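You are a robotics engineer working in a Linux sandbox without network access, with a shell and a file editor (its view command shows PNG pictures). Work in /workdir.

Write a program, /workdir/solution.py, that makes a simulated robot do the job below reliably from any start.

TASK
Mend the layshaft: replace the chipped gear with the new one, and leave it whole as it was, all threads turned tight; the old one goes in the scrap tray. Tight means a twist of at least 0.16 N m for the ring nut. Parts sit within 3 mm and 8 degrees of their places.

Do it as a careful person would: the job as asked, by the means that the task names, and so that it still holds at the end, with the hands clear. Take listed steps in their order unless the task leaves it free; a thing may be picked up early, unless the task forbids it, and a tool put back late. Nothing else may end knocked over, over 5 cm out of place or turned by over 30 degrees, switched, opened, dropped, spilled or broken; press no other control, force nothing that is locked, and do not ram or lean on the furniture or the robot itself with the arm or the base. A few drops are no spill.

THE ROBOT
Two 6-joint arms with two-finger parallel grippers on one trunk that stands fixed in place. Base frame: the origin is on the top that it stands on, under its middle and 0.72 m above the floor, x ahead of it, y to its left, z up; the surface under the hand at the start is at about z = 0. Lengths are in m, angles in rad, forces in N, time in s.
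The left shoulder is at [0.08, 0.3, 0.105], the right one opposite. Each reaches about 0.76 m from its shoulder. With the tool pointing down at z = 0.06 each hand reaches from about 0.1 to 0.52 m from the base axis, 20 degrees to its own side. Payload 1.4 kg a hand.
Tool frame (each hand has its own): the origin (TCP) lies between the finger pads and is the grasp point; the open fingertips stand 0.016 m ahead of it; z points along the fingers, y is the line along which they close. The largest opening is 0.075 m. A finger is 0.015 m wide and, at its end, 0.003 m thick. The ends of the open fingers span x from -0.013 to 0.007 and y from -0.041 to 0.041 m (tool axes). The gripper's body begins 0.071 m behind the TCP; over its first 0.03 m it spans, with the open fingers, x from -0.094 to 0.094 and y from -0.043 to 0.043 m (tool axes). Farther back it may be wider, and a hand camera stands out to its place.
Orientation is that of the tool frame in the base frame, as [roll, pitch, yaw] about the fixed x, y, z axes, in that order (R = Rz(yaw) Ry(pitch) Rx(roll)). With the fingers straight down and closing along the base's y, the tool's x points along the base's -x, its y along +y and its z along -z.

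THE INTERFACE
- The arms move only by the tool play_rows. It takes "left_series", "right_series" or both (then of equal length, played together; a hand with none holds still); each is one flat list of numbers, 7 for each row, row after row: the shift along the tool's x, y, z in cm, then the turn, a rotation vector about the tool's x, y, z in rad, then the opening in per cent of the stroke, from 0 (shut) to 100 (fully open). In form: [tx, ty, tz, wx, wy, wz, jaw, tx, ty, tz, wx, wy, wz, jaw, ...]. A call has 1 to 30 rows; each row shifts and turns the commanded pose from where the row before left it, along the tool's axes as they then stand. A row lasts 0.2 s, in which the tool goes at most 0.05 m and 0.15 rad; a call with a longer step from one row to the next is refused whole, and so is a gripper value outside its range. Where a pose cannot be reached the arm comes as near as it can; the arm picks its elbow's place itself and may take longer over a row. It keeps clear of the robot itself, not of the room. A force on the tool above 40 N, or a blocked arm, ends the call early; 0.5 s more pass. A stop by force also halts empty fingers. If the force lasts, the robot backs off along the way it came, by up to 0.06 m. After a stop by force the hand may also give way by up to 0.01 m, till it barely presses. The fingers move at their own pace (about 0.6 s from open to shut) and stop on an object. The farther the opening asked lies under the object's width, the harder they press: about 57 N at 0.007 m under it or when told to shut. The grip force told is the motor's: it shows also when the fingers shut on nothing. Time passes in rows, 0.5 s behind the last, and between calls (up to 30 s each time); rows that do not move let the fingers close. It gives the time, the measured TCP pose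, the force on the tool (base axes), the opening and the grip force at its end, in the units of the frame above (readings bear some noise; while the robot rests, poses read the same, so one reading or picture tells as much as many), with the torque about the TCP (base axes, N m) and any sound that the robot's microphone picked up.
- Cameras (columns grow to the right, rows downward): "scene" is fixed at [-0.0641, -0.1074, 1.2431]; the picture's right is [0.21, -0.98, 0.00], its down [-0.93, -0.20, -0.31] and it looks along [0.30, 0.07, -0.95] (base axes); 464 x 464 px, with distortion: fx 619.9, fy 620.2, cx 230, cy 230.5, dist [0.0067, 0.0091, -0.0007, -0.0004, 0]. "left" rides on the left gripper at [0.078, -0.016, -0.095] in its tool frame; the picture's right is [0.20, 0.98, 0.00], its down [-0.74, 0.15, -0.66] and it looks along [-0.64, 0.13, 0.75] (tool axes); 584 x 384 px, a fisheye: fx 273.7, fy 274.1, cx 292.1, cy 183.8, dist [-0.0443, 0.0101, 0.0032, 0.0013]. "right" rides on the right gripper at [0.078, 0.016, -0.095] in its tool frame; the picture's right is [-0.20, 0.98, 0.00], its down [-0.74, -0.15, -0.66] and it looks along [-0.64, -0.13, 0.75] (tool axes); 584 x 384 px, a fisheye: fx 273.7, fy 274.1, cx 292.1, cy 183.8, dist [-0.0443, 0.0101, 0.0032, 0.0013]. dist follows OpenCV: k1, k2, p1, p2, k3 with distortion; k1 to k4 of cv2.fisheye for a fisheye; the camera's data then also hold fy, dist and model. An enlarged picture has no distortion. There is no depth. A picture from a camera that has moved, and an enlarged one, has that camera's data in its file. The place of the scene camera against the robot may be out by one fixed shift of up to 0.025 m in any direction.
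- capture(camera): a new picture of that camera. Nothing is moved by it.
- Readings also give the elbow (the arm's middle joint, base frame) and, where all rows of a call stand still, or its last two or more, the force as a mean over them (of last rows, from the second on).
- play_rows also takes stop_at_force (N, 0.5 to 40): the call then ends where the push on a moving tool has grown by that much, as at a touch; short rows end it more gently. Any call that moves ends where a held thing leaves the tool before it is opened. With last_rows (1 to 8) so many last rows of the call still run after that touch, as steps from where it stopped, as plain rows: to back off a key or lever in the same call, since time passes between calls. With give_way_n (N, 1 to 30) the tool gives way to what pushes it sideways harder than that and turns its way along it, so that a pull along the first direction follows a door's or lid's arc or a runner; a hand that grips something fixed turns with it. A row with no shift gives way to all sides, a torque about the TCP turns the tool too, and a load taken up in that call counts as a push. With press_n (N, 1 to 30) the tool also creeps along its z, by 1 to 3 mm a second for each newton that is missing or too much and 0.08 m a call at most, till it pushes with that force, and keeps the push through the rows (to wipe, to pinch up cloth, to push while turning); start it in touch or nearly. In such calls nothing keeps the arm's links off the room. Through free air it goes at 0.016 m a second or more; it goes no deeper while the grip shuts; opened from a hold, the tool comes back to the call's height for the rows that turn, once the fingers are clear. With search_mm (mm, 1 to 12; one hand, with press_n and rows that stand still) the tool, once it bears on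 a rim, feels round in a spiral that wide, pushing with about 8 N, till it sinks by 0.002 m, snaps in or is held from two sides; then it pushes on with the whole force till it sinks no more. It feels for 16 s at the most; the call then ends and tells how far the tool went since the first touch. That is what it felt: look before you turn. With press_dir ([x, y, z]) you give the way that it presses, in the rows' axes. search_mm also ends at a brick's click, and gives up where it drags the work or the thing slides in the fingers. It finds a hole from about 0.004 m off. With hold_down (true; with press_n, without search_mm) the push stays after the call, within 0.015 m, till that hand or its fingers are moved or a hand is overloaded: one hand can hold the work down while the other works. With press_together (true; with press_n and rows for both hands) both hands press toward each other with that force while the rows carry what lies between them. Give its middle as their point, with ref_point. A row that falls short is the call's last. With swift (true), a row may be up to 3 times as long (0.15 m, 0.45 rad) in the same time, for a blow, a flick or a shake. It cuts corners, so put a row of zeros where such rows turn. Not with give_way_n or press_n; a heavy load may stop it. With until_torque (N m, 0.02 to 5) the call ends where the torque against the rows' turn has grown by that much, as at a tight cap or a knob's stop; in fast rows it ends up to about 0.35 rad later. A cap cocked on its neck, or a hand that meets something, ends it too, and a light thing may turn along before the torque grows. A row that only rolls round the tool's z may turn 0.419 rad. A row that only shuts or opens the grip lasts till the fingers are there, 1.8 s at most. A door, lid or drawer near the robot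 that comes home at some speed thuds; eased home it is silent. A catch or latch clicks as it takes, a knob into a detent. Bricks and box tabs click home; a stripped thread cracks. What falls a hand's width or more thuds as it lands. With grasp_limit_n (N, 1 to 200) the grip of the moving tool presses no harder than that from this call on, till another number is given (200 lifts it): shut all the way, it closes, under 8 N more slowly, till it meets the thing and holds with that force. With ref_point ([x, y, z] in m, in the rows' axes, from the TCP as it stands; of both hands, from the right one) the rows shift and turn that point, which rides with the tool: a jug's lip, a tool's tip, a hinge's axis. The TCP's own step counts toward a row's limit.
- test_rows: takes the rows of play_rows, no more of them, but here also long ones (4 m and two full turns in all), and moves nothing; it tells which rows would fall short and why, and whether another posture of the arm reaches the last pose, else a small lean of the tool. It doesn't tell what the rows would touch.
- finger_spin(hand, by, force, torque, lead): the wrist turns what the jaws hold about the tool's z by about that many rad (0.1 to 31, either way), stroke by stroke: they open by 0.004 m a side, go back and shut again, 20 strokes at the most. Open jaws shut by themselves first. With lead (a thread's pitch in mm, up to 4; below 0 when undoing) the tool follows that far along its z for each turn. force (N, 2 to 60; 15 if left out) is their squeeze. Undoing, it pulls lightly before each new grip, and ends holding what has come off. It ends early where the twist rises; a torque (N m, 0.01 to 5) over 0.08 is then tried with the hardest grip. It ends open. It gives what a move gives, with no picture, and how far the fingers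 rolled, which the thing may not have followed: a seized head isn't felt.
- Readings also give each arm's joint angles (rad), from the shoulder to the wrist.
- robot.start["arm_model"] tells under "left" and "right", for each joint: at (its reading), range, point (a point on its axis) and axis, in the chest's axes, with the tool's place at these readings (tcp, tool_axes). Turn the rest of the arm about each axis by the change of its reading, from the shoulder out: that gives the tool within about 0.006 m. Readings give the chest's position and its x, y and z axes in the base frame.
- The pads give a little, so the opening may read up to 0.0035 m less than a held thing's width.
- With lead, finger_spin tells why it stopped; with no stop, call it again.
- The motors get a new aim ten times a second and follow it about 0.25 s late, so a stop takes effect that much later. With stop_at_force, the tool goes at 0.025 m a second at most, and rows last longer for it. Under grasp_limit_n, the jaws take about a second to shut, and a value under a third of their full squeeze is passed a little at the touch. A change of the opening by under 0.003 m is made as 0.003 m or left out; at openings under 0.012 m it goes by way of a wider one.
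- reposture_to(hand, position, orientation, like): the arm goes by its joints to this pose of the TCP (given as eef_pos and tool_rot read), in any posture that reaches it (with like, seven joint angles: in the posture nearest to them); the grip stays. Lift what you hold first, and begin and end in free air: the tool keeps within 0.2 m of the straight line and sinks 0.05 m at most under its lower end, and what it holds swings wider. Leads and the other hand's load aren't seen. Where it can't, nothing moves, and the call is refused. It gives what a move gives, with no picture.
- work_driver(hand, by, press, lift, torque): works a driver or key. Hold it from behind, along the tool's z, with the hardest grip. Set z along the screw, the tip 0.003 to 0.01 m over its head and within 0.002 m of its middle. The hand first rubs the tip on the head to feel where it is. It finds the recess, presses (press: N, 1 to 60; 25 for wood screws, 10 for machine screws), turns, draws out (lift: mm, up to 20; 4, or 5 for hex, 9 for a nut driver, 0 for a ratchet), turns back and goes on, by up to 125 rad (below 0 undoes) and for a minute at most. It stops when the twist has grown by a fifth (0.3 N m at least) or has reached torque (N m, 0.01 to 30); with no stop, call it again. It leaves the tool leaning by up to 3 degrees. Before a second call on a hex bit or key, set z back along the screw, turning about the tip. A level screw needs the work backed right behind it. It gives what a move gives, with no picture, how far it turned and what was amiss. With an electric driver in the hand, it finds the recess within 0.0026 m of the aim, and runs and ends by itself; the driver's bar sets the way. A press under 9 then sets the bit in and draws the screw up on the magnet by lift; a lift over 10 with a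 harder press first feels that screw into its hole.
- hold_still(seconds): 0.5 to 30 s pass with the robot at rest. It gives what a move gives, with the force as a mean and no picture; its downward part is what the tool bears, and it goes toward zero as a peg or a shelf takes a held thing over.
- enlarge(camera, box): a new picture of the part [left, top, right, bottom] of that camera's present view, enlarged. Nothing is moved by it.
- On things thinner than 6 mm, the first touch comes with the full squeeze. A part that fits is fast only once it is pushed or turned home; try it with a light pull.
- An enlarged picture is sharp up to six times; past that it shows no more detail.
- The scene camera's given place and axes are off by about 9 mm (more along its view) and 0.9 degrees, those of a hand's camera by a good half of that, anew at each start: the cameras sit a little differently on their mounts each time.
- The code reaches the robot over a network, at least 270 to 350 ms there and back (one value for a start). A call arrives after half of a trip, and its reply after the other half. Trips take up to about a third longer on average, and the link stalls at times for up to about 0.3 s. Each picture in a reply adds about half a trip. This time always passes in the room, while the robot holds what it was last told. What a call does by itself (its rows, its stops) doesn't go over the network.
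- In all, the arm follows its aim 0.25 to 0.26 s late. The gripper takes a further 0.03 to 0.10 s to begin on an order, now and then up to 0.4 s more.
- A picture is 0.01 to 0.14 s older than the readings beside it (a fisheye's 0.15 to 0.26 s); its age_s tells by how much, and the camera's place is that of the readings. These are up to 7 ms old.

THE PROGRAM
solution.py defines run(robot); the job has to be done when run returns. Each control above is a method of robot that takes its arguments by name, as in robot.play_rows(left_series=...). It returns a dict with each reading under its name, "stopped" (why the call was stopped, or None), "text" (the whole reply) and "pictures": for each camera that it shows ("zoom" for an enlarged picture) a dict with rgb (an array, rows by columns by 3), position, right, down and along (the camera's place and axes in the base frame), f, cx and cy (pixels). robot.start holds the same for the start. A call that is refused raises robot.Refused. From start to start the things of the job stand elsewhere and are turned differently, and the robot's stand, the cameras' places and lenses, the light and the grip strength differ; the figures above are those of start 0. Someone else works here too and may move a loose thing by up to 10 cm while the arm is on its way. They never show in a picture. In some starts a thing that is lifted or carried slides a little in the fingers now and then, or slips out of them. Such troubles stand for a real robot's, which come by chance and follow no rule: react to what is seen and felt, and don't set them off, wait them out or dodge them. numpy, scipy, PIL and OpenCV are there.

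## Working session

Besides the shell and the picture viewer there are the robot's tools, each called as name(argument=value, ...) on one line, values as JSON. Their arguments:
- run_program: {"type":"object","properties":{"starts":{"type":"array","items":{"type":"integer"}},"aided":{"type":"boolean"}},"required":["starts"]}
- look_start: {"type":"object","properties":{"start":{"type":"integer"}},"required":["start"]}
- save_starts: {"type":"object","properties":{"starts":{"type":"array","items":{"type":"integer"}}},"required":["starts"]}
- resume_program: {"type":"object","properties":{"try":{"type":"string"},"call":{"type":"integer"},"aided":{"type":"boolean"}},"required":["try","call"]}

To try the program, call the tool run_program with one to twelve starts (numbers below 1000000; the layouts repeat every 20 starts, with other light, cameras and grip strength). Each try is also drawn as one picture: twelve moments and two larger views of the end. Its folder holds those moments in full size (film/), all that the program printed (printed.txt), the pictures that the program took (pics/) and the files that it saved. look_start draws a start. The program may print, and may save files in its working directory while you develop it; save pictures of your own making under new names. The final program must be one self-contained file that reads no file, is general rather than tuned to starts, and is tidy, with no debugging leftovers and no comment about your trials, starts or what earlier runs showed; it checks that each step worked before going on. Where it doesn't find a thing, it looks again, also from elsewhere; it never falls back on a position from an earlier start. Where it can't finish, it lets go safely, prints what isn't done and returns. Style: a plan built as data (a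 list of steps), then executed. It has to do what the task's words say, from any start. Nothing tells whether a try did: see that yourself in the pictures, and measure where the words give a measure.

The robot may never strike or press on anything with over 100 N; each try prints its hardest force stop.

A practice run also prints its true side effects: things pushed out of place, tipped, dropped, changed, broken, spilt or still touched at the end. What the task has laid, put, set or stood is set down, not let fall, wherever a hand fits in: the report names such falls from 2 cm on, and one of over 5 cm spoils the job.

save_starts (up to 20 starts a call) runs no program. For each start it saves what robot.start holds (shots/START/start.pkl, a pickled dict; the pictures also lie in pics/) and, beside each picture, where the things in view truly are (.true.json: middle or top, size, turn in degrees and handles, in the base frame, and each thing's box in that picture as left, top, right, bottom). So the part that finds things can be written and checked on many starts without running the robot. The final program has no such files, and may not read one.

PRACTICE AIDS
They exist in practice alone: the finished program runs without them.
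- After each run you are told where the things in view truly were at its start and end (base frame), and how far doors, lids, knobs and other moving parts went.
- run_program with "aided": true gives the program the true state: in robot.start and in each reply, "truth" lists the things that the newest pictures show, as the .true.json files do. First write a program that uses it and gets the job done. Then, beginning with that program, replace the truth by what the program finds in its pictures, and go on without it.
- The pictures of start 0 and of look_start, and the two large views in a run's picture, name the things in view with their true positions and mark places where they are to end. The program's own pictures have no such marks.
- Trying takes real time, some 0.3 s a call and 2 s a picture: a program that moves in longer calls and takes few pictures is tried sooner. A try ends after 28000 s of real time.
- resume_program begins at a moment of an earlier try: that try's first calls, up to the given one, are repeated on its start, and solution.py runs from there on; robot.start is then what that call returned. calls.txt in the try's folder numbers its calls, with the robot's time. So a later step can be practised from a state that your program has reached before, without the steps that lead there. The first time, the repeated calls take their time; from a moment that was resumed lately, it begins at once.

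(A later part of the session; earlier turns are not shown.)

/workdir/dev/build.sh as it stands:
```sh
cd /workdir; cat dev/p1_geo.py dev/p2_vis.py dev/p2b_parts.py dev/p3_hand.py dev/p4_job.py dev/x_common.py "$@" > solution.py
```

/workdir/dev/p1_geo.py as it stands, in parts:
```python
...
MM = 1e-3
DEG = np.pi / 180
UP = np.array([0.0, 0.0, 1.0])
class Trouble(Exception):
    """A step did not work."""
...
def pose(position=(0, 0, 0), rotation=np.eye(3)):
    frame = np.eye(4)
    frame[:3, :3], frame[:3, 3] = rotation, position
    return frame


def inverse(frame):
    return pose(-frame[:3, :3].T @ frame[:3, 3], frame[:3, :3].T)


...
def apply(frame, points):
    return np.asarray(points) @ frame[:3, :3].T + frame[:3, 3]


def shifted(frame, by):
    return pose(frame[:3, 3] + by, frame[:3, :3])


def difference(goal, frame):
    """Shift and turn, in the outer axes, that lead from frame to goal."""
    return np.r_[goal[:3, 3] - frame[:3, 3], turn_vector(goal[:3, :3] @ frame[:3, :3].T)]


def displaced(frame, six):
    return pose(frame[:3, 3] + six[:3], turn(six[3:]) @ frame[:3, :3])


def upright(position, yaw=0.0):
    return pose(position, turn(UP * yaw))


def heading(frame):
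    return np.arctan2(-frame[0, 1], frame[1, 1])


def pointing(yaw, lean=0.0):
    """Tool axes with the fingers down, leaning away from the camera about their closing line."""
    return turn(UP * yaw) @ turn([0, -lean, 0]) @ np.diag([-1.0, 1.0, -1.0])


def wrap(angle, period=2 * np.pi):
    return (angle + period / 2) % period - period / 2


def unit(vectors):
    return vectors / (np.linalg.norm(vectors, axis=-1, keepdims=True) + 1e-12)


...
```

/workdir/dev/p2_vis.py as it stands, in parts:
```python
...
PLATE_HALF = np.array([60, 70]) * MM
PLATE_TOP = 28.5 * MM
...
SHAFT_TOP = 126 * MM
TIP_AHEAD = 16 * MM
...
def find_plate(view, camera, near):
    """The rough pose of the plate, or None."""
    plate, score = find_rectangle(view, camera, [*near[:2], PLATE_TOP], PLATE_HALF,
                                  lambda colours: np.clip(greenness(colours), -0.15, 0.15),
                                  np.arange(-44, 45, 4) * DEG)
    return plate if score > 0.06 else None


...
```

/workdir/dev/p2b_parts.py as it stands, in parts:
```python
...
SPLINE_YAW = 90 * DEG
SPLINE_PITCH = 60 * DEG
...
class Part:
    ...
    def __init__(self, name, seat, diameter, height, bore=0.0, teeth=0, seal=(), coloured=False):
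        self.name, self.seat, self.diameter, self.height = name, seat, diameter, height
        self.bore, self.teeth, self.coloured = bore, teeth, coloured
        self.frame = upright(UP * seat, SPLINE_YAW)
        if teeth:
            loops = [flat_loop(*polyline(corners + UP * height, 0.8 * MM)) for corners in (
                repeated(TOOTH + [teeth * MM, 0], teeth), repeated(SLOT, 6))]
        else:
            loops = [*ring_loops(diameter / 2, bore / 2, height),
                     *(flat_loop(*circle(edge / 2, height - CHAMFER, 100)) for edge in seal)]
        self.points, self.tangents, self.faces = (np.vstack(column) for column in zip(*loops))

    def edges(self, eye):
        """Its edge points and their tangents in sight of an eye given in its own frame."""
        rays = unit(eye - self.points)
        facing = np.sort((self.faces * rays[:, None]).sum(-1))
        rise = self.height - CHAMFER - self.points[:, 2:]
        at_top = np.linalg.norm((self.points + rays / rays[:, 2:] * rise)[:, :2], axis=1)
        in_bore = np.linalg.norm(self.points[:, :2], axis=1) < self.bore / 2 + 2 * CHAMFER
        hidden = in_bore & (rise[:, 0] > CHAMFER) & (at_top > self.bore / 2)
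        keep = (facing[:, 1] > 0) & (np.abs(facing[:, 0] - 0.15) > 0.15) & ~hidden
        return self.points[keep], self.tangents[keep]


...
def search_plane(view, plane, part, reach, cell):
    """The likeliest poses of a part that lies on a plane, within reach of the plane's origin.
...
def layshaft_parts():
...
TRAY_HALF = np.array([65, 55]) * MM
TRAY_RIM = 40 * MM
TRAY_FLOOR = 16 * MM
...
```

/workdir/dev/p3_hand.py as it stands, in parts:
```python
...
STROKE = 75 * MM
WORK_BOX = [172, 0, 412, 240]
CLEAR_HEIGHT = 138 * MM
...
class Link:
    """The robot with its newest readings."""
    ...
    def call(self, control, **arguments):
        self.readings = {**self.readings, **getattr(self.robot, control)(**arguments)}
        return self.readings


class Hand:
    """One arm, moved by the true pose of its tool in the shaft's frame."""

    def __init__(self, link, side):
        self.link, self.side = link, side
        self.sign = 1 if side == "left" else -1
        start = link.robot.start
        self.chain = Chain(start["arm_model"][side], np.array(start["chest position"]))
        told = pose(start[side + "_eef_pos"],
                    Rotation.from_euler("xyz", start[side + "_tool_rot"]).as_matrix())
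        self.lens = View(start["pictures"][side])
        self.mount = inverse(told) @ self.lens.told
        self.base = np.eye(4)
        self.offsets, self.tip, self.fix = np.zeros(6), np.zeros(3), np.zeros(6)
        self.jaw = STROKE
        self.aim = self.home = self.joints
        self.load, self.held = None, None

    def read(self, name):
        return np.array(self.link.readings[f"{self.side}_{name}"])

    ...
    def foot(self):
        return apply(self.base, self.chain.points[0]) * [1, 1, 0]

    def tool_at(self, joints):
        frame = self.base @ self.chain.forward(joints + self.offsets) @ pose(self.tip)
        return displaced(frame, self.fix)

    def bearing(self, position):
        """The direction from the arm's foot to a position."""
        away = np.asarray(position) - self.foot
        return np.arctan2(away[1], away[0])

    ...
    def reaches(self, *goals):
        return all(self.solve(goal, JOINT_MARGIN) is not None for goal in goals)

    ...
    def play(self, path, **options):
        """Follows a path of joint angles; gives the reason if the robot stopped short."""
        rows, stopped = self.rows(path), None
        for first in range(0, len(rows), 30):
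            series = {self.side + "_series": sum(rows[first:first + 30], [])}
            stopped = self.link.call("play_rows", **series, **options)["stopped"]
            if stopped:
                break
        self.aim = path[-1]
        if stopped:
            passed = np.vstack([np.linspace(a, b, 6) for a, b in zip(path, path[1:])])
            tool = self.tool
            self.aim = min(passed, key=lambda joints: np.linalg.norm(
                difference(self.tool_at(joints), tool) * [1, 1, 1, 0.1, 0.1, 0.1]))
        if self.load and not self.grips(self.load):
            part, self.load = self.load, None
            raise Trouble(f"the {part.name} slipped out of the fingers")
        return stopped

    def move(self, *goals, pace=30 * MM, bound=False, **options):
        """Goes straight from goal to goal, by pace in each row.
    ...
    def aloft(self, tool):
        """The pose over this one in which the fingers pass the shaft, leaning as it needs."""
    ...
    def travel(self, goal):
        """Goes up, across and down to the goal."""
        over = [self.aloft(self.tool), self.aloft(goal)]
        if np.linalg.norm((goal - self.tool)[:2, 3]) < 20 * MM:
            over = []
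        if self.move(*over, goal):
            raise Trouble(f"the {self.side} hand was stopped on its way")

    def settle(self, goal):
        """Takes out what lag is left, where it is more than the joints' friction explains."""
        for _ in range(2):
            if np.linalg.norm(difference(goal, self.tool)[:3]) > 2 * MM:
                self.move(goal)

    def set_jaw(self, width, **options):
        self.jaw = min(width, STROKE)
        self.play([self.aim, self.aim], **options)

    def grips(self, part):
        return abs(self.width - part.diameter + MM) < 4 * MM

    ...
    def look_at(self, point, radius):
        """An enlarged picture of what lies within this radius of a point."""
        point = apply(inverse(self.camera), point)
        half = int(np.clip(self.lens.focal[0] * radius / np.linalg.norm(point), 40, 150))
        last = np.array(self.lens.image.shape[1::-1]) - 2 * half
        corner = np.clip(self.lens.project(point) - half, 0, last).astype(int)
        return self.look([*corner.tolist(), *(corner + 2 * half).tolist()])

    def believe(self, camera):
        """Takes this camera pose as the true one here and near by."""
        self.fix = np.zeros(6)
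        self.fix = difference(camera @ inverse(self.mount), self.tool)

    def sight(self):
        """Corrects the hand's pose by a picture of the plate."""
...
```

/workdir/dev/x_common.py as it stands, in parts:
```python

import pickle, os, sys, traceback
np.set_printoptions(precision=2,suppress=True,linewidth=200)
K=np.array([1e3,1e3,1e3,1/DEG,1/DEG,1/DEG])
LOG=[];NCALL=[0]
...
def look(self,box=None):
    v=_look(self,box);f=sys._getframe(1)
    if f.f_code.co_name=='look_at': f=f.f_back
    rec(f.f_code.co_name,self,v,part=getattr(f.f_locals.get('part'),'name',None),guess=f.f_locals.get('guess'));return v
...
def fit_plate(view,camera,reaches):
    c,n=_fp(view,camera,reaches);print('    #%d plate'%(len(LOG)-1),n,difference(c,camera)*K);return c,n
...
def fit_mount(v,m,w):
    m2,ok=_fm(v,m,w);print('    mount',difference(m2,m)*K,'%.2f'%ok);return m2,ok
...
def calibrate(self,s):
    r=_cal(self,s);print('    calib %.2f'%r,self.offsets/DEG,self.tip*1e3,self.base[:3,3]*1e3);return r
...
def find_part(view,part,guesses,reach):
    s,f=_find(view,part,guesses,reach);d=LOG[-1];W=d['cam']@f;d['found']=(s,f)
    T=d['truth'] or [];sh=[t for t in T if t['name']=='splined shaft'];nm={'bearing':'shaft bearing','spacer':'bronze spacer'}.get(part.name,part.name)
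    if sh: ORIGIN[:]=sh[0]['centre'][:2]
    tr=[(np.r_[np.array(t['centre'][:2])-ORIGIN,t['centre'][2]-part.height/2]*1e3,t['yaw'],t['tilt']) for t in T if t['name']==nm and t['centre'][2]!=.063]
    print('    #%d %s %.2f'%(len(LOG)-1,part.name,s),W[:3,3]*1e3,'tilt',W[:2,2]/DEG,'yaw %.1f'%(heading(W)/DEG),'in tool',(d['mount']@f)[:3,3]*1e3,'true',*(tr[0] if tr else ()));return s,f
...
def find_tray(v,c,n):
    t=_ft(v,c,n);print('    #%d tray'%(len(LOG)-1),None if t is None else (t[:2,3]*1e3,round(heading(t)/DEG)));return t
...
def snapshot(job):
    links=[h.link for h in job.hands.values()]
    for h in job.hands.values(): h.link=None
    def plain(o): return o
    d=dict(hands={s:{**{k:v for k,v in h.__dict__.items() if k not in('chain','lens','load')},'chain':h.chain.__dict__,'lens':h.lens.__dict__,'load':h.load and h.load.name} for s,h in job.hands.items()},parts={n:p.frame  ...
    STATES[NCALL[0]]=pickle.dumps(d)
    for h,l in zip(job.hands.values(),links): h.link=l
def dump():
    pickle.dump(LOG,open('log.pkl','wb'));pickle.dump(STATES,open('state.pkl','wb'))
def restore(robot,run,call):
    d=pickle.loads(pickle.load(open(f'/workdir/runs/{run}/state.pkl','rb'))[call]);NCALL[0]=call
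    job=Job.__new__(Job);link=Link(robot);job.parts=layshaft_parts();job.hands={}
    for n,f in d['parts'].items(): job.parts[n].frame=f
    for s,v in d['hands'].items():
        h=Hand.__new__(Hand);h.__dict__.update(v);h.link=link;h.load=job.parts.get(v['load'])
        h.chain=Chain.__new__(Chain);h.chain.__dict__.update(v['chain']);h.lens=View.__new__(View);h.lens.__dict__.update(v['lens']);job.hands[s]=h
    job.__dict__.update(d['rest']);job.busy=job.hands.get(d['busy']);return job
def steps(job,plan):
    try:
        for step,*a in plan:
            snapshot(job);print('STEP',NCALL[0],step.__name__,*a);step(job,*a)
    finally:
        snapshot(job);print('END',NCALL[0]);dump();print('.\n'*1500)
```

View /workdir/runs/012_start3/film.png

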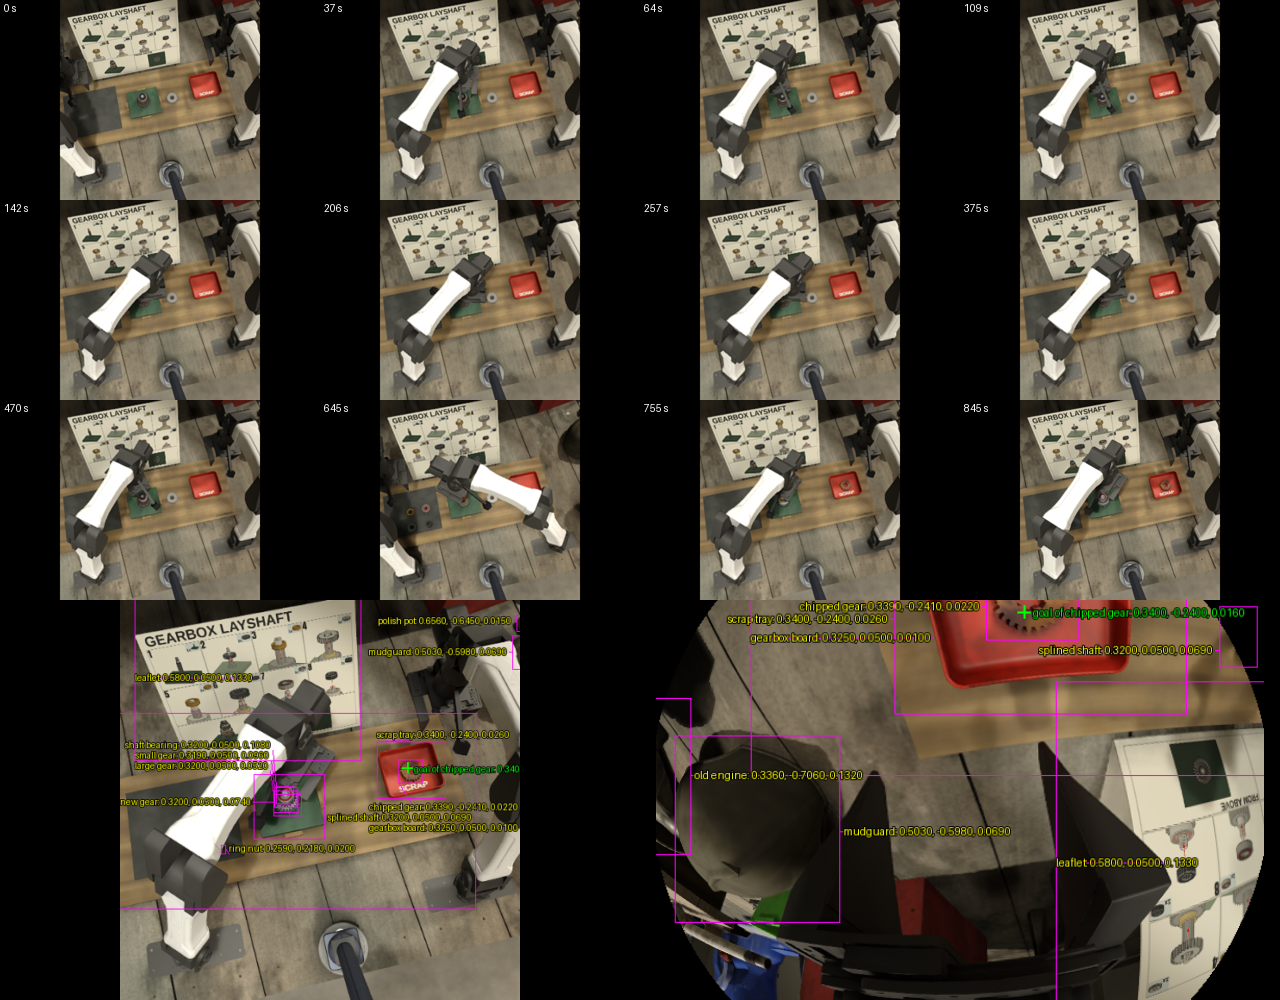

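```bash
cd /workdir; ls shots | head -30; python3 -c "
import json,glob
for f in sorted(glob.glob('shots/0/*.true.json')+glob.glob('shots/0/*/*.true.json'))[:3]:
    print(f); 
    d=json.load(open(f))
    for t in (d if isinstance(d,list) else d.get('things',d)): print('  ',t)
"; cat dev/mont.py
```

```text
0
1
10
11
12
13
14
15
16
17
18
19
2
3
4
5
6
7
8
9
shots/0/pics/000_left.true.json
   {'name': 'large gear', 'centre': [0.32, 0.05, 0.052], 'size': [0.057, 0.057, 0.012], 'yaw': -90.0, 'tilt': 0, 'foot_top_z': [0.046, 0.058], 'box': [16, -64, 88, 33]}
   {'name': 'new gear', 'centre': [0.428, -0.064, 0.018], 'size': [0.051, 0.051, 0.012], 'yaw': 107.0, 'tilt': 0, 'foot_top_z': [0.012, 0.024], 'box': [-3, 47, 34, 107]}
   {'name': 'small gear', 'centre': [0.32, 0.05, 0.096], 'size': [0.043, 0.043, 0.012], 'yaw': -90.0, 'tilt': 0, 'foot_top_z': [0.09, 0.102]}
   {'name': 'bronze spacer', 'centre': [0.32, 0.05, 0.063], 'size': [0.03, 0.03, 0.01], 'yaw': -90.0, 'tilt': 0, 'foot_top_z': [0.058, 0.068], 'box': [26, -25, 47, 6]}
   {'name': 'shaft bearing', 'centre': [0.32, 0.05, 0.108], 'size': [0.035, 0.035, 0.011], 'yaw': -90.0, 'tilt': 0, 'foot_top_z': [0.102, 0.113]}
   {'name': 'ring nut', 'centre': [0.32, 0.05, 0.119], 'size': [0.028, 0.028, 0.011], 'yaw': -90.0, 'tilt': 0, 'foot_top_z': [0.114, 0.125]}
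   {'name': 'chipped gear', 'centre': [0.32, 0.05, 0.074], 'size': [0.051, 0.051, 0.012], 'yaw': -90.0, 'tilt': 0, 'foot_top_z': [0.068, 0.08], 'box': [20, -21, 47, 23]}
   {'name': 'scrap tray', 'top': [0.28, -0.1, 0.016], 'size': [0.116, 0.096], 'yaw': -9.0}
   {'name': 'scrap tray', 'centre': [0.28, -0.1, 0.026], 'size': [0.13, 0.11, 0.028], 'yaw': -9.0, 'tilt': 0, 'foot_top_z': [0.012, 0.04]}
   {'name': 'gearbox board', 'centre': [0.325, 0.05, 0.01], 'size': [0.8, 0.29, 0.019], 'yaw': -90.0, 'tilt': 0, 'foot_top_z': [0.0, 0.019], 'box': [-9, -59, 586, 184]}
   {'name': 'splined shaft', 'centre': [0.32, 0.05, 0.069], 'size': [0.14, 0.12, 0.114], 'yaw': -90.0, 'tilt': 0, 'foot_top_z': [0.012, 0.126], 'box': [1, -102, 171, 86]}
   {'name': 'mudguard', 'centre': [0.503, -0.598, 0.069], 'size': [0.232, 0.242, 0.137], 'yaw': -90.0, 'tilt': 0, 'foot_top_z': [0.0, 0.138]}
   {'name': 'leaflet', 'centre': [0.617, 0.019, 0.133], 'size': [0.42, 0.193, 0.265], 'yaw': -81.0, 'tilt': 0, 'foot_top_z': [0.0, 0.265], 'box': [-7, 108, 240, 440]}
   {'name': 'old engine', 'centre': [0.336, -0.706, 0.132], 'size': [0.566, 0.553, 0.263], 'yaw': -90.0, 'tilt': 0, 'foot_top_z': [0.0, 0.264]}
   {'name': 'polish pot', 'centre': [0.656, -0.645, 0.015], 'size': [0.042, 0.063, 0.03], 'yaw': -90.0, 'tilt': 0, 'foot_top_z': [0.0, 0.03]}
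shots/0/pics/000_right.true.json
   {'name': 'large gear', 'centre': [0.32, 0.05, 0.052], 'size': [0.057, 0.057, 0.012], 'yaw': -90.0, 'tilt': 0, 'foot_top_z': [0.046, 0.058]}
   {'name': 'new gear', 'centre': [0.428, -0.064, 0.018], 'size': [0.051, 0.051, 0.012], 'yaw': 107.0, 'tilt': 0, 'foot_top_z': [0.012, 0.024], 'box': [487, 67, 536, 129]}
   {'name': 'small gear', 'centre': [0.32, 0.05, 0.096], 'size': [0.043, 0.043, 0.012], 'yaw': -90.0, 'tilt': 0, 'foot_top_z': [0.09, 0.102]}
   {'name': 'bronze spacer', 'centre': [0.32, 0.05, 0.063], 'size': [0.03, 0.03, 0.01], 'yaw': -90.0, 'tilt': 0, 'foot_top_z': [0.058, 0.068]}
   {'name': 'shaft bearing', 'centre': [0.32, 0.05, 0.108], 'size': [0.035, 0.035, 0.011], 'yaw': -90.0, 'tilt': 0, 'foot_top_z': [0.102, 0.113]}
   {'name': 'ring nut', 'centre': [0.32, 0.05, 0.119], 'size': [0.028, 0.028, 0.011], 'yaw': -90.0, 'tilt': 0, 'foot_top_z': [0.114, 0.125]}
   {'name': 'chipped gear', 'centre': [0.32, 0.05, 0.074], 'size': [0.051, 0.051, 0.012], 'yaw': -90.0, 'tilt': 0, 'foot_top_z': [0.068, 0.08]}
   {'name': 'scrap tray', 'top': [0.28, -0.1, 0.016], 'size': [0.116, 0.096], 'yaw': -9.0}
   {'name': 'scrap tray', 'centre': [0.28, -0.1, 0.026], 'size': [0.13, 0.11, 0.028], 'yaw': -9.0, 'tilt': 0, 'foot_top_z': [0.012, 0.04], 'box': [398, -105, 577, 62]}
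   {'name': 'gearbox board', 'centre': [0.325, 0.05, 0.01], 'size': [0.8, 0.29, 0.019], 'yaw': -90.0, 'tilt': 0, 'foot_top_z': [0.0, 0.019], 'box': [102, -103, 593, 175]}
   {'name': 'splined shaft', 'centre': [0.32, 0.05, 0.069], 'size': [0.14, 0.12, 0.114], 'yaw': -90.0, 'tilt': 0, 'foot_top_z': [0.012, 0.126], 'box': [503, -39, 581, 79]}
   {'name': 'mudguard', 'centre': [0.503, -0.598, 0.069], 'size': [0.232, 0.242, 0.137], 'yaw': -90.0, 'tilt': 0, 'foot_top_z': [0.0, 0.138], 'box': [14, 142, 176, 326]}
   {'name': 'leaflet', 'centre': [0.617, 0.019, 0.133], 'size': [0.42, 0.193, 0.265], 'yaw': -81.0, 'tilt': 0, 'foot_top_z': [0.0, 0.265], 'box': [386, 93, 590, 436]}
   {'name': 'old engine', 'centre': [0.336, -0.706, 0.132], 'size': [0.566, 0.553, 0.263], 'yaw': -90.0, 'tilt': 0, 'foot_top_z': [0.0, 0.264], 'box': [-5, -73, 94, 259]}
   {'name': 'polish pot', 'centre': [0.656, -0.645, 0.015], 'size': [0.042, 0.063, 0.03], 'yaw': -90.0, 'tilt': 0, 'foot_top_z': [0.0, 0.03], 'box': [130, 281, 142, 292]}
shots/0/pics/000_scene.true.json
   {'name': 'large gear', 'centre': [0.32, 0.05, 0.052], 'size': [0.057, 0.057, 0.012], 'yaw': -90.0, 'tilt': 0, 'foot_top_z': [0.046, 0.058], 'box': [183, 200, 212, 225]}
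   {'name': 'new gear', 'centre': [0.428, -0.064, 0.018], 'size': [0.051, 0.051, 0.012], 'yaw': 107.0, 'tilt': 0, 'foot_top_z': [0.012, 0.024], 'box': [250, 167, 275, 191]}
   {'name': 'small gear', 'centre': [0.32, 0.05, 0.096], 'size': [0.043, 0.043, 0.012], 'yaw': -90.0, 'tilt': 0, 'foot_top_z': [0.09, 0.102], 'box': [184, 193, 207, 214]}
   {'name': 'bronze spacer', 'centre': [0.32, 0.05, 0.063], 'size': [0.03, 0.03, 0.01], 'yaw': -90.0, 'tilt': 0, 'foot_top_z': [0.058, 0.068]}
   {'name': 'shaft bearing', 'centre': [0.32, 0.05, 0.108], 'size': [0.035, 0.035, 0.011], 'yaw': -90.0, 'tilt': 0, 'foot_top_z': [0.102, 0.113], 'box': [187, 192, 205, 210]}
   {'name': 'ring nut', 'centre': [0.32, 0.05, 0.119], 'size': [0.028, 0.028, 0.011], 'yaw': -90.0, 'tilt': 0, 'foot_top_z': [0.114, 0.125], 'box': [188, 191, 203, 206]}
   {'name': 'chipped gear', 'centre': [0.32, 0.05, 0.074], 'size': [0.051, 0.051, 0.012], 'yaw': -90.0, 'tilt': 0, 'foot_top_z': [0.068, 0.08], 'box': [184, 196, 210, 220]}
   {'name': 'scrap tray', 'top': [0.28, -0.1, 0.016], 'size': [0.116, 0.096], 'yaw': -9.0}
   {'name': 'scrap tray', 'centre': [0.28, -0.1, 0.026], 'size': [0.13, 0.11, 0.028], 'yaw': -9.0, 'tilt': 0, 'foot_top_z': [0.012, 0.04], 'box': [231, 209, 301, 285]}
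   {'name': 'gearbox board', 'centre': [0.325, 0.05, 0.01], 'size': [0.8, 0.29, 0.019], 'yaw': -90.0, 'tilt': 0, 'foot_top_z': [0.0, 0.019], 'box': [-5, 121, 399, 318]}
   {'name': 'splined shaft', 'centre': [0.32, 0.05, 0.069], 'size': [0.14, 0.12, 0.114], 'yaw': -90.0, 'tilt': 0, 'foot_top_z': [0.012, 0.126], 'box': [158, 182, 237, 250]}
   {'name': 'mudguard', 'centre': [0.503, -0.598, 0.069], 'size': [0.232, 0.242, 0.137], 'yaw': -90.0, 'tilt': 0, 'foot_top_z': [0.0, 0.138], 'box': [460, 180, 465, 210]}
   {'name': 'leaflet', 'centre': [0.617, 0.019, 0.133], 'size': [0.42, 0.193, 0.265], 'yaw': -81.0, 'tilt': 0, 'foot_top_z': [0.0, 0.265], 'box': [132, -5, 358, 141]}
   {'name': 'old engine', 'centre': [0.336, -0.706, 0.132], 'size': [0.566, 0.553, 0.263], 'yaw': -90.0, 'tilt': 0, 'foot_top_z': [0.0, 0.264], 'box': [426, 303, 465, 397]}
   {'name': 'polish pot', 'centre': [0.656, -0.645, 0.015], 'size': [0.042, 0.063, 0.03], 'yaw': -90.0, 'tilt': 0, 'foot_top_z': [0.0, 0.03]}
import sys,glob
from PIL import Image, ImageDraw
def mont(files,out,cols=3,size=None):
    ims=[Image.open(f).convert('RGB') for f in files]
    if size: ims=[i.resize((size,int(i.height*size/i.width)),Image.LANCZOS) for i in ims]
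    w=max(i.width for i in ims);h=max(i.height for i in ims)
    W=Image.new('RGB',(w*min(cols,len(ims)),h*((len(ims)+cols-1)//cols)))
    d=ImageDraw.Draw(W)
    for k,i in enumerate(ims):
        W.paste(i,((k%cols)*w,(k//cols)*h)); d.text(((k%cols)*w+3,(k//cols)*h+3),files[k].split('/')[-1],fill=(255,255,0))
    W.save(out)
if __name__=='__main__':
    mont(sys.argv[3:],'/workdir/m0.png',int(sys.argv[1]),int(sys.argv[2]) or None)
```

```bash
cd /workdir; cp dev/p4_job.py dev/old_p4.py; cp dev/p3_hand.py dev/old_p3.py
python3 - <<'EOF'
import re
s=open('dev/p3_hand.py').read()
s=s.replace('''        self.readings = {**self.readings, **getattr(self.robot, control)(**arguments)}
        return self.readings
''','''        try:
            self.readings = {**self.readings, **getattr(self.robot, control)(**arguments)}
        except self.robot.Refused as refusal:
            raise Trouble(f"{control} was refused: {refusal}") from refusal
        return self.readings
''')
s=s.replace('''        self.mount = inverse(told) @ self.lens.told
        self.base = np.eye(4)
        self.offsets, self.tip, self.fix = np.zeros(6), np.zeros(3), np.zeros(6)
        self.jaw = STROKE
        self.aim = self.home = self.joints
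        self.load, self.held = None, None
''','''        self.told_mount = inverse(told) @ self.lens.told
        self.jaw = STROKE
        self.aim = self.home = self.joints
        self.load, self.held = None, None
        self.uncalibrate()

    def uncalibrate(self):
        self.base, self.mount = np.eye(4), self.told_mount
        self.offsets, self.tip, self.fix = np.zeros(6), np.zeros(3), np.zeros(6)
''')
s=s.replace('''            part, self.load = self.load, None
            raise Trouble(f"the {part.name} slipped out of the fingers")
''','''            part, self.load = self.load, None
            part.lose(self.tool @ self.held)
            raise Trouble(f"the {part.name} slipped out of the fingers")
''')
open('dev/p3_hand.py','w').write(s)
s=open('dev/p2b_parts.py').read()
s=s.replace('''        self.frame = upright(UP * seat, SPLINE_YAW)
''','''        self.frame, self.last_seen = upright(UP * seat, SPLINE_YAW), None
''')
s=s.replace('''    def edges(self, eye):
''','''    def lose(self, frame):
        self.frame, self.last_seen = None, frame

    def edges(self, eye):
''')
open('dev/p2b_parts.py','w').write(s)
EOF
cat > dev/p4_job.py <<'EOF'

# ---------------------------------------------------------------- gripping

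ALIKE = 0.3
GRIP_FORCE = 40
HARDEST_GRIP = 200
PAD = 13 * MM
MAT_TOP = 14 * MM
BOARD_BACK = 150 * MM
MAT_SPOTS = np.array([[-60, 170], [10, 170], [-60, 240], [10, 240], [75, 205], [-25, 305],
                      [45, 305]]) * MM
LOOKOUTS = np.array(list(product((60, -70), range(-340, 341, 136)))) * MM
LEANS = np.arange(0, 33, 2) * DEG
THREAD_START = 121.5 * MM
THREAD_PITCH = 1.25 * MM
SWING = np.linspace(-60, 60, 17) * DEG
TIGHT = 0.22


def gripping(frame, yaw, lean):
    """The tool's pose for holding a level part by its rim, the fingertips just over its foot."""
    rotation = pointing(yaw, lean)
    height = 2 * MM + (TIP_AHEAD - PAD) * np.cos(lean) + 6 * MM * np.sin(lean)
    return pose(frame[:3, 3] + UP * height - rotation @ (UP * PAD), rotation)


def gripper_hull(opening):
    """Points on the outside of the fingers and the gripper's body."""
    finger = np.array([[-5, 3, 16], [6, 3, 16], [-15, 7, 3], [7, 7, 3], [-30, 14, -24], [7, 14, -24]])
    finger = finger * MM + [0, opening / 2, 0]
    body = np.array(list(product(np.linspace(-94, 94, 9), (-50, -25, 0, 25, 50), (-71, -101))))
    return np.vstack([finger, finger * [1, -1, 1], body * MM])


def distance_to_block(points, frame, half_sides, rounding, top):
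    beyond = np.abs(apply(inverse(frame), points)[:, :2]) - half_sides
    aside = np.linalg.norm(np.maximum(beyond, 0), axis=1) - rounding
    return np.hypot(np.maximum(aside, 0), np.maximum(points[:, 2] - top, 0))


def tilt(frame):
    return np.arccos(np.clip(frame[2, 2], -1, 1))


def on_shaft(frame):
    return np.linalg.norm(frame[:2, 3]) < 6 * MM


def seated(part):
    return np.linalg.norm(part.frame[:3, 3] - UP * part.seat) < 2.2 * MM and tilt(part.frame) < 4 * DEG


def resting(hand, part, held, position):
    """The pose of a held part at a position that turns the wrist least; on the shaft, in mesh."""
    yaw = hand.bearing(position) - heading(inverse(held))
    if part.teeth and on_shaft(pose(position)):
        yaw -= wrap(yaw - SPLINE_YAW, SPLINE_PITCH)
    return upright(position, yaw)


def at_height(frame, z):
    return shifted(frame, UP * (z - frame[2, 3]))


# ---------------------------------------------------------------- the job

class Job:
    """What is known of the bench, and the steps that work on it."""

    def __init__(self, robot):
        link = Link(robot)
        self.hands = {side: Hand(link, side) for side in ("left", "right")}
        self.parts = layshaft_parts()
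        self.parts["new gear"].lose(pose([0, -PLATE_HALF[1] - 50 * MM, 0]))
        self.tray = None
        self.blocked = []
        self.busy = None

    def use(self, hand):
        """Sends the other hand home before this one works."""
        if self.busy is not hand:
            self.park()
        self.busy = hand
        return hand

    def park(self):
        if self.busy is not None:
            self.busy.jaw = STROKE
            self.busy.travel(self.busy.tool_at(self.busy.home))
            self.busy = None

    def nearest_hand(self, position):
        return min(self.hands.values(), key=lambda hand: np.linalg.norm(hand.foot[:2] - position[:2]))

    # Looking

    def examine(self, hand, part, guess, reach=8 * MM, depth=3 * MM, tilts=(0,)):
        """The part's pose from a close look at where it is thought to be, or None."""
        view = hand.look_at(apply(guess, UP * part.height / 2), part.diameter / 2 + reach + 4 * MM)
        camera = hand.camera
        ray = unit(guess[:3, 3] - camera[:3, 3])
        guesses = [inverse(camera) @ displaced(guess, np.r_[ray * step, hand.tool[:3, 1] * angle])
                   for step in np.arange(-depth, depth + MM, 3 * MM) for angle in tilts]
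        score, frame = find_part(view, part, guesses, reach)
        return camera @ frame if score > ALIKE else None

    def lookouts(self, near, hand=None):
        """Pictures of the bench: first of the place near, then of all others."""
        for spot in sorted([near[:2], *LOOKOUTS], key=lambda spot: np.linalg.norm(spot - near[:2])):
            looker = hand or self.nearest_hand(spot)
            away = np.r_[spot, 0] - looker.foot
            distance = np.linalg.norm(away)
            if distance < 0.55:
                tips = looker.foot + unit(away) * np.clip(distance - 0.04, 0.16, 0.38) + UP * 0.15
                view_pose = pose(tips, pointing(looker.bearing(tips), 8 * DEG))
                self.use(looker).travel(looker.aloft(view_pose @ pose(-UP * TIP_AHEAD)))
                yield looker, looker.look(), np.r_[spot, 0]

    def search_shaft(self, part):
        """The part's pose on the shaft, looked for from its seat upward, or None."""
        hand = self.use(self.nearest_hand(np.zeros(3)))
        hand.travel(hand.aloft(gripping(pose(UP * SHAFT_TOP), hand.bearing(np.zeros(3)), 0)))
        hand.sight()
        for z in np.arange(part.seat, SHAFT_TOP + 5 * MM, 8 * MM):
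            frame = self.examine(hand, part, upright(UP * z, SPLINE_YAW))
            if frame is not None and on_shaft(frame):
                return frame
        return None

    def search_bench(self, part):
        """The pose of a part that lies loose, or None."""
        others = [other.frame[:3, 3] for other in self.parts.values()
                  if other.frame is not None and not on_shaft(other.frame)]
        for hand, view, spot in self.lookouts(part.last_seen[:3, 3]):
            camera = hand.camera
            found = [(score, camera @ frame) for z in (0, MAT_TOP, PLATE_TOP) for score, frame in
                     search_plane(view, inverse(camera) @ pose(spot + UP * z), part, 0.16, MM)]
            tried = list(others)
            for score, guess in sorted(found, key=lambda candidate: -candidate[0])[:6]:
                if score < 0.15 or any(np.linalg.norm(guess[:3, 3] - t) < 20 * MM for t in tried):
                    continue
                tried.append(guess[:3, 3])
                frame = self.examine(hand, part, guess, depth=9 * MM)
                if frame is not None:
                    return frame
        return None

    def locate(self, name):
        """The part of that name, searched for if its place is not known."""
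        part = self.parts[name]
        if part.frame is None and np.linalg.norm(part.last_seen[:2, 3]) < part.diameter:
            part.frame = self.search_shaft(part)
        if part.frame is None:
            part.frame = self.search_bench(part)
        if part.frame is None:
            raise Trouble(f"the {name} is nowhere to be seen")
        return part

    def search_tray(self, hand=None):
        """The middle of the tray's floor, from a new look."""
        near = self.tray[:3, 3] if self.tray is not None else self.hands["right"].foot * [-0.1, 0.7, 0]
        for looker, view, spot in self.lookouts(near, hand):
            tray = find_tray(view, looker.camera, spot)
            if tray is not None:
                self.tray = tray
                return tray[:3, 3] + UP * TRAY_FLOOR
        raise Trouble("the scrap tray is nowhere to be seen")

    def in_tray(self, part):
        place = apply(inverse(self.tray), part.frame[:3, 3])
        return (np.abs(place[:2]) < TRAY_HALF - 20 * MM).all() and place[2] < TRAY_FLOOR + 8 * MM

    def confirm(self, hand, part, guess):
        """Takes a close look at a part that is not held, and notes where it is."""
        if on_shaft(guess):
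            hand.sight()
        part.frame = self.examine(hand, part, guess, 12 * MM, 6 * MM)
        if part.frame is None:
            part.lose(guess)
            raise Trouble(f"the {part.name} is not where it should be")

    def regard(self, hand):
        """Measures how the part sits in the fingers; tells whether it was seen."""
        part, guess = hand.load, hand.tool @ hand.held
        frame = self.examine(hand, part, guess, 5 * MM)
        if frame is None:
            frame = self.examine(hand, part, guess, 12 * MM, 6 * MM, np.arange(-24, 25, 8) * DEG)
        if frame is not None:
            part.frame, hand.held = frame, inverse(hand.tool) @ frame
        return frame is not None

    # Handling

    def clearance(self, tool, part):
        """How far the gripper, open for this part, stays from everything else."""
        points = apply(tool, gripper_hull(part.diameter + 14 * MM))
        blocks = [(np.eye(4), PLATE_HALF + 8 * MM, 0, PLATE_TOP), (np.eye(4), 0, 29 * MM, SHAFT_TOP)]
        if self.tray is not None:
            blocks.append((self.tray, TRAY_HALF, 0, TRAY_RIM))
        blocks += [(other.frame, 0, other.diameter / 2, other.frame[2, 3] + other.height)
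                   for other in self.parts.values() if other is not part and other.frame is not None]
        under = tool[None, :3, 3] * [1, 1, 0]
        to_leaflet = (BOARD_BACK + points[:, 2] / 2 - points[:, 0]).min()
        return min([to_leaflet] + [distance_to_block(points, *block).min() for block in blocks
                                   if distance_to_block(under, *block)[0] > 0])

    def choose_grip(self, part, position):
        """The hand, yaw and lean that best take the part from its place to the position."""
        options = []
        for hand, lean, roll in product(self.hands.values(), LEANS, np.arange(-90, 91, 10) * DEG):
            yaw = hand.bearing(part.frame[:3, 3]) + roll
            start = gripping(part.frame, yaw, lean)
            held = inverse(start) @ upright(part.frame[:3, 3], heading(part.frame))
            end = resting(hand, part, held, position) @ inverse(held)
            cost = (lean + 0.1 * abs(roll) + 0.4 * abs(wrap(heading(end) - hand.bearing(position)))
                    + 40 * max(0, 15 * MM - self.clearance(start, part))
                    + 2 * DEG * (hand is not self.busy))
            options.append((cost, hand, yaw, lean, start, end))
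        for _, hand, yaw, lean, *ends in sorted(options, key=lambda option: option[0]):
            tops = [at_height(end, CLEAR_HEIGHT + TIP_AHEAD + 2 * MM) if on_shaft(shifted(
                end, end[:3, 2] * PAD)) else shifted(end, UP * 35 * MM) for end in ends]
            if hand.reaches(*tops, *ends):
                return hand, yaw, lean
        raise Trouble(f"no hand reaches both the {part.name} and its place")

    def fetch(self, part, position):
        """Takes a part from wherever it is, in a grip fit for the position; gives the hand."""
        hand, yaw, lean = self.choose_grip(part, position)
        self.use(hand).jaw = STROKE
        grip = gripping(part.frame, yaw, lean)
        mounted = on_shaft(part.frame)
        hand.travel(hand.aloft(grip) if mounted else shifted(grip, UP * 30 * MM))
        self.confirm(hand, part, part.frame)
        grip = gripping(pose(UP * part.frame[2, 3]) if mounted else part.frame, yaw, lean)
        hand.jaw = min(part.diameter + 14 * MM, STROKE)
        hand.settle(at_height(grip, hand.tool[2, 3]))
        hand.move(shifted(grip, UP * 16 * MM), pace=10 * MM)
        hand.move(grip, pace=3 * MM, stop_at_force=12)
        hand.settle(grip)
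        hand.set_jaw(0, grasp_limit_n=GRIP_FORCE)
        if not hand.grips(part):
            raise Trouble(f"the fingers missed the {part.name}")
        hand.load, hand.held = part, inverse(hand.tool) @ part.frame
        if mounted:
            self.slide(hand, at_height(grip @ hand.held, CLEAR_HEIGHT - 2 * MM))
        else:
            hand.move(shifted(grip, UP * 25 * MM), pace=8 * MM, bound=True)
        if not self.regard(hand):
            raise Trouble(f"the {part.name} is not seen in the fingers")
        return hand

    def slide(self, hand, goal):
        """Takes the held part along the shaft to the goal, rocking it where it catches."""
        part, grip = hand.load, inverse(hand.held)
        way = np.sign(goal[2, 3] - (hand.tool @ hand.held)[2, 3])
        for rocking in (1.0, 1.5, 2.0, 2.5, 3.0, 0):
            hand.move(shifted(goal, UP * way * 2 * MM) @ grip, pace=3 * MM, bound=True,
                      stop_at_force=12)
            z = (hand.tool @ hand.held)[2, 3]
            if way * (goal[2, 3] - z) < 1.8 * MM:
                return
            phases = np.linspace(0, 4 * np.pi, 25)
            sizes = rocking * np.sin(phases / 4)
            hand.move(*(displaced(at_height(goal, z + way * 2.5 * MM), np.r_[
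                size * MM * np.cos(phase), size * MM * np.sin(phase), 0, 0, 0,
                size * 4 * DEG * np.sin(phase / 2) * bool(part.teeth)]) @ grip
                for size, phase in zip(sizes, phases)), bound=True)
        raise Trouble(f"the {part.name} catches on the shaft")

    def release(self, hand):
        """Opens the fingers, draws them up and looks how the part was left."""
        part, hand.load = hand.load, None
        guess = hand.tool @ hand.held
        part.lose(guess)
        hand.set_jaw(part.diameter + 10 * MM)
        tool = hand.tool_at(hand.aim)
        hand.move(hand.aloft(tool) if on_shaft(guess) else shifted(tool, UP * 30 * MM),
                  pace=10 * MM, bound=True)
        hand.set_jaw(STROKE)
        self.confirm(hand, part, guess)

    def set_down(self, hand, position):
        """Lowers the held part, level, till it touches, and lets go."""
        part = hand.load
        hand.travel(resting(hand, part, hand.held, position + UP * 32 * MM) @ inverse(hand.held))
        self.regard(hand)
        goal = resting(hand, part, hand.held, position) @ inverse(hand.held)
        hand.settle(at_height(goal, hand.tool[2, 3]))
        for _ in range(3):
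            hand.move(shifted(goal, -UP * 5 * MM), pace=2.5 * MM, stop_at_force=7, bound=True)
            if hand.tool[2, 3] < goal[2, 3] + 4 * MM:
                return self.release(hand)
        self.blocked.append(position)
        raise Trouble(f"something lies where the {part.name} was to go")

    def free_spot(self, hand=None):
        """A free place on the mat, in reach of the hand if one is given."""
        taken = self.blocked + [part.frame[:3, 3] for part in self.parts.values()
                                if part.frame is not None and (not hand or part is not hand.load)]
        for spot in np.c_[MAT_SPOTS, np.full(len(MAT_SPOTS), MAT_TOP)]:
            if all(np.linalg.norm(spot - other) > 60 * MM for other in taken) and (
                    not hand or hand.reaches(resting(hand, hand.load, hand.held, spot + UP * 32 * MM)
                                             @ inverse(hand.held))):
                return spot
        raise Trouble("there is no free place on the mat")

    def put_on(self, part, z):
        """Fetches a part, lines it up over the shaft and lets it down to the height z."""
        hand = self.fetch(part, UP * part.seat)
        hover = SHAFT_TOP + 6 * MM
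        goal = resting(hand, part, hand.held, UP * hover)
        hand.travel(hand.aloft(goal @ inverse(hand.held)))
        for _ in range(4):
            hand.sight()
            if not self.regard(hand):
                raise Trouble(f"the {part.name} is not seen in the fingers")
            goal = resting(hand, part, hand.held, UP * hover)
            if (np.abs(difference(goal, part.frame)) < [MM, MM, 2.5 * MM, DEG, DEG, 2 * DEG]).all():
                break
            hand.move(goal @ inverse(hand.held), pace=3 * MM)
        self.slide(hand, at_height(goal, z))
        self.release(hand)

    def stance(self, nut):
        """Brings a hand over the nut; gives it and its pose for any height and roll."""
        for lean, hand in product(LEANS, self.hands.values()):
            def grip(z, roll):
                return gripping(pose(UP * z), hand.bearing(np.zeros(3)) + roll, lean)
            if hand.reaches(*(grip(SHAFT_TOP + 2 * MM, roll) for roll in SWING[::8])):
                self.use(hand).jaw = nut.diameter + 10 * MM
                hand.travel(hand.aloft(grip(nut.seat, 0)))
                return hand, grip
        raise Trouble(f"no hand can turn the {nut.name}")

    def stroke(self, hand, grip, nut, rolls, look, press=0.0, **options):
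        """Takes the nut anew and turns it through these rolls; gives the reason of a stop."""
        if hand.jaw == 0:
            hand.set_jaw(nut.diameter + 10 * MM)
        z, roll = nut.frame[2, 3], wrap(heading(hand.tool) - hand.bearing(np.zeros(3)))
        hand.move(*(grip(z, back) for back in np.linspace(roll, rolls[0], 9)), pace=5 * MM)
        if look:
            self.confirm(hand, nut, nut.frame)
            z = max(nut.frame[2, 3], nut.seat)
        hand.settle(grip(z, rolls[0]))
        hand.set_jaw(0, grasp_limit_n=HARDEST_GRIP)
        if not hand.grips(nut):
            raise Trouble(f"the fingers missed the {nut.name}")
        hand.held = inverse(hand.tool) @ pose(UP * z)
        heights = np.maximum(z + THREAD_PITCH * (rolls - rolls[0]) / (2 * np.pi), nut.seat)
        nut.frame = pose(UP * heights[-1])
        return hand.move(*map(grip, heights - press, rolls), bound=True, **options)

    def let_go(self):
        """Lays down what the working hand holds and draws the hand up, open."""
        hand = self.busy
        if hand is None:
            return
        if hand.load:
            try:
                frame = hand.tool @ hand.held
                if on_shaft(frame) and frame[2, 3] < SHAFT_TOP + 3 * MM:
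                    self.slide(hand, at_height(frame, CLEAR_HEIGHT - 2 * MM))
                self.set_down(hand, self.free_spot(hand))
            except Trouble:
                if hand.load:
                    hand.move(at_height(hand.tool, TIP_AHEAD), pace=3 * MM, stop_at_force=10)
                    self.release(hand)
        hand.set_jaw(max(hand.jaw, hand.width + 12 * MM))
        hand.move(hand.aloft(hand.tool), pace=10 * MM)
        hand.set_jaw(STROKE)

    # The steps; each goes on from whatever state it meets

    def survey(self, side):
        """Finds the plate with one hand and calibrates that arm and its camera on it."""
        hand = self.use(self.hands[side])
        hand.uncalibrate()
        hand.set_jaw(STROKE)
        for x, y, yaw in ((0.25, 0.16, -55), (0.2, 0.1, -25), (0.3, 0.18, -80)):
            hand.travel(pose([x, y * hand.sign, 0.2], pointing(yaw * DEG * hand.sign, 18 * DEG)))
            view = hand.look()
            plate = find_plate(view, hand.camera, [0.25, 0])
            if plate is not None:
                camera, agreeing = fit_plate(view, inverse(plate) @ hand.camera, (20, 10, 4, 2))
                if agreeing >= 40:
                    break
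        else:
            raise Trouble("the shaft's plate is not in sight")
        hand.base = inverse(plate)
        hand.believe(camera)
        views, sightings = [], []
        for roll, height in ((0, 162), (50, 155), (25, 142), (-25, 142), (-50, 155), (0, 138)):
            yaw = hand.bearing(np.zeros(3)) + roll * DEG * hand.sign
            hand.move(hand.aloft(pose(UP * height * MM, pointing(yaw)) @ pose(-UP * TIP_AHEAD)))
            views.append(hand.look(WORK_BOX))
            camera, agreeing = fit_plate(views[-1], hand.camera, (40, 25, 15, 6, 3))
            if agreeing >= 60:
                sightings.append((hand.joints, camera))
                hand.believe(camera)
        if len(sightings) < 4:
            raise Trouble("the shaft's plate is seen too poorly")
        hand.mount, agreeing = fit_mount(views, hand.mount, hand.width)
        if agreeing < 0.3 or hand.calibrate(sightings) > 2.5:
            raise Trouble(f"the {side} arm's pictures and readings do not agree")
        hand.sight()

    def unscrew(self, name):
        """Turns the nut till a light pull lifts it, and lays it on the mat."""
        nut = self.locate(name)
        if not on_shaft(nut.frame):
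            return
        hand, grip = self.stance(nut)
        for count in range(36):
            self.stroke(hand, grip, nut, SWING, look=count % 3 == 0)
            z, before = nut.frame[2, 3], hand.tool[2, 3]
            if z > THREAD_START - 1.5 * MM:
                hand.move(grip(z + 4.5 * MM, SWING[-1]), pace=2 * MM, bound=True)
                if hand.tool[2, 3] - before > 2.8 * MM:
                    break
                hand.move(grip(z, SWING[-1]), bound=True)
        else:
            raise Trouble(f"the {name} does not come off")
        hand.load = nut
        hand.move(hand.aloft(grip(z, SWING[-1])), pace=3 * MM, bound=True, stop_at_force=15)
        self.regard(hand)
        self.set_down(hand, self.free_spot(hand))

    def set_aside(self, name):
        part = self.locate(name)
        if on_shaft(part.frame):
            hand = self.fetch(part, self.free_spot())
            self.set_down(hand, self.free_spot(hand))

    def scrap(self, name):
        part, floor = self.locate(name), self.search_tray()
        if not self.in_tray(part):
            hand = self.fetch(part, floor)
            self.set_down(hand, self.search_tray(hand))
            self.search_tray(hand)
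            if not self.in_tray(part):
                raise Trouble(f"the {name} does not lie in the tray")

    def mount(self, name):
        part = self.locate(name)
        if not seated(part):
            self.put_on(part, part.seat)
        if not seated(part):
            raise Trouble(f"the {name} does not sit in its place")

    def screw_on(self, name):
        """Runs the nut down its thread till it resists a new grip with more than the twist asked."""
        nut = self.locate(name)
        if not on_shaft(nut.frame):
            self.put_on(nut, THREAD_START + 0.5 * MM)
        hand, grip = self.stance(nut)
        running = [0.0]
        for count in range(40):
            press = 2 * MM * (nut.frame[2, 3] > THREAD_START - 1.5 * MM)
            if not self.stroke(hand, grip, nut, -SWING, count % 3 == 0, press, until_torque=TIGHT):
                running.append(hand.read("wrist_torque")[2])
                continue
            self.stroke(hand, grip, nut, -SWING[:3], look=True)
            if hand.read("wrist_torque")[2] - np.median(running) > TIGHT:
                break
        else:
            raise Trouble(f"the {name} does not get tight")
        hand.load = nut
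        self.release(hand)
        if not seated(nut):
            self.unscrew(name)
            raise Trouble(f"the {name} jammed short of its seat")


PLAN = [
    (Job.survey, "right"),
    (Job.survey, "left"),
    (Job.unscrew, "ring nut"),
    (Job.set_aside, "bearing"),
    (Job.set_aside, "small gear"),
    (Job.set_aside, "spacer"),
    (Job.scrap, "chipped gear"),
    (Job.mount, "new gear"),
    (Job.mount, "spacer"),
    (Job.mount, "small gear"),
    (Job.mount, "bearing"),
    (Job.screw_on, "ring nut"),
]
ATTEMPTS = 6


def attempt(action, *arguments):
    """Tells whether the action worked, and prints why if it did not."""
    try:
        action(*arguments)
    except Trouble as trouble:
        print(f"{action.__name__}: {trouble}")
        return False
    return True


def run(robot):
    job = Job(robot)
    for number, (step, subject) in enumerate(PLAN):
        for _ in range(ATTEMPTS):
            if attempt(step, job, subject):
                break
            attempt(job.let_go)
        else:
            print("Not done:", "; ".join(f"{step.__name__} {subject}" for step, subject in PLAN[number:]))
            break
    attempt(job.park)
EOF
python3 - <<'EOF'
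s=open('/workdir/dev/x_common.py').read()
s=s[:s.index('def steps(job,plan):')]
s=s.replace("import pickle, os, sys, traceback\n","""import pickle, os, sys, traceback, builtins, time
DBG=[]
def dprint(*a): DBG.append(' '.join(str(x) for x in a))
""").replace("print('  ","dprint('  ")
s=s.replace("def dump():\n","def dump():\n    open('debug.txt','w').write('\\n'.join(DBG)+'\\n')\n")
s=s.replace("d=dict(hands=","d=dict(last={n:p.last_seen for n,p in job.parts.items()},hands=")
s=s.replace("job.parts[n].frame=f\n","job.parts[n].frame=f;job.parts[n].last_seen=d['last'][n]\n")
s+='''JOB=[None]
def attempt(action,*arguments):
    job=arguments[0] if arguments else action.__self__
    snapshot(job);dprint('STEP',NCALL[0],action.__name__,*arguments[1:],'cpu %.0f'%time.process_time(),'t',job.hands['left'].link.readings['time'])
    try:
        action(*arguments)
    except Trouble as trouble:
        dprint('TROUBLE',NCALL[0],trouble);print(NCALL[0],action.__name__,*arguments[1:],':',trouble);return False
    return True
_run=run
def run(robot):
    try: _run(robot)
    finally: dprint('END',NCALL[0]);print('calls',NCALL[0],'pics',len(LOG),'cpu %.0f'%time.process_time());dump()
def resume(robot,name,call,first):
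    job=restore(robot,name,call)
    global Job,PLAN
    PLAN=PLAN[first:];real=Job;Job=lambda r:job
    try: _run(robot)
    finally: Job=real;dprint('END',NCALL[0]);dump()
'''
open('/workdir/dev/x_common.py','w').write(s)
EOF
sh dev/build.sh; python3 -c "import solution"
```

```text
(no output)
```

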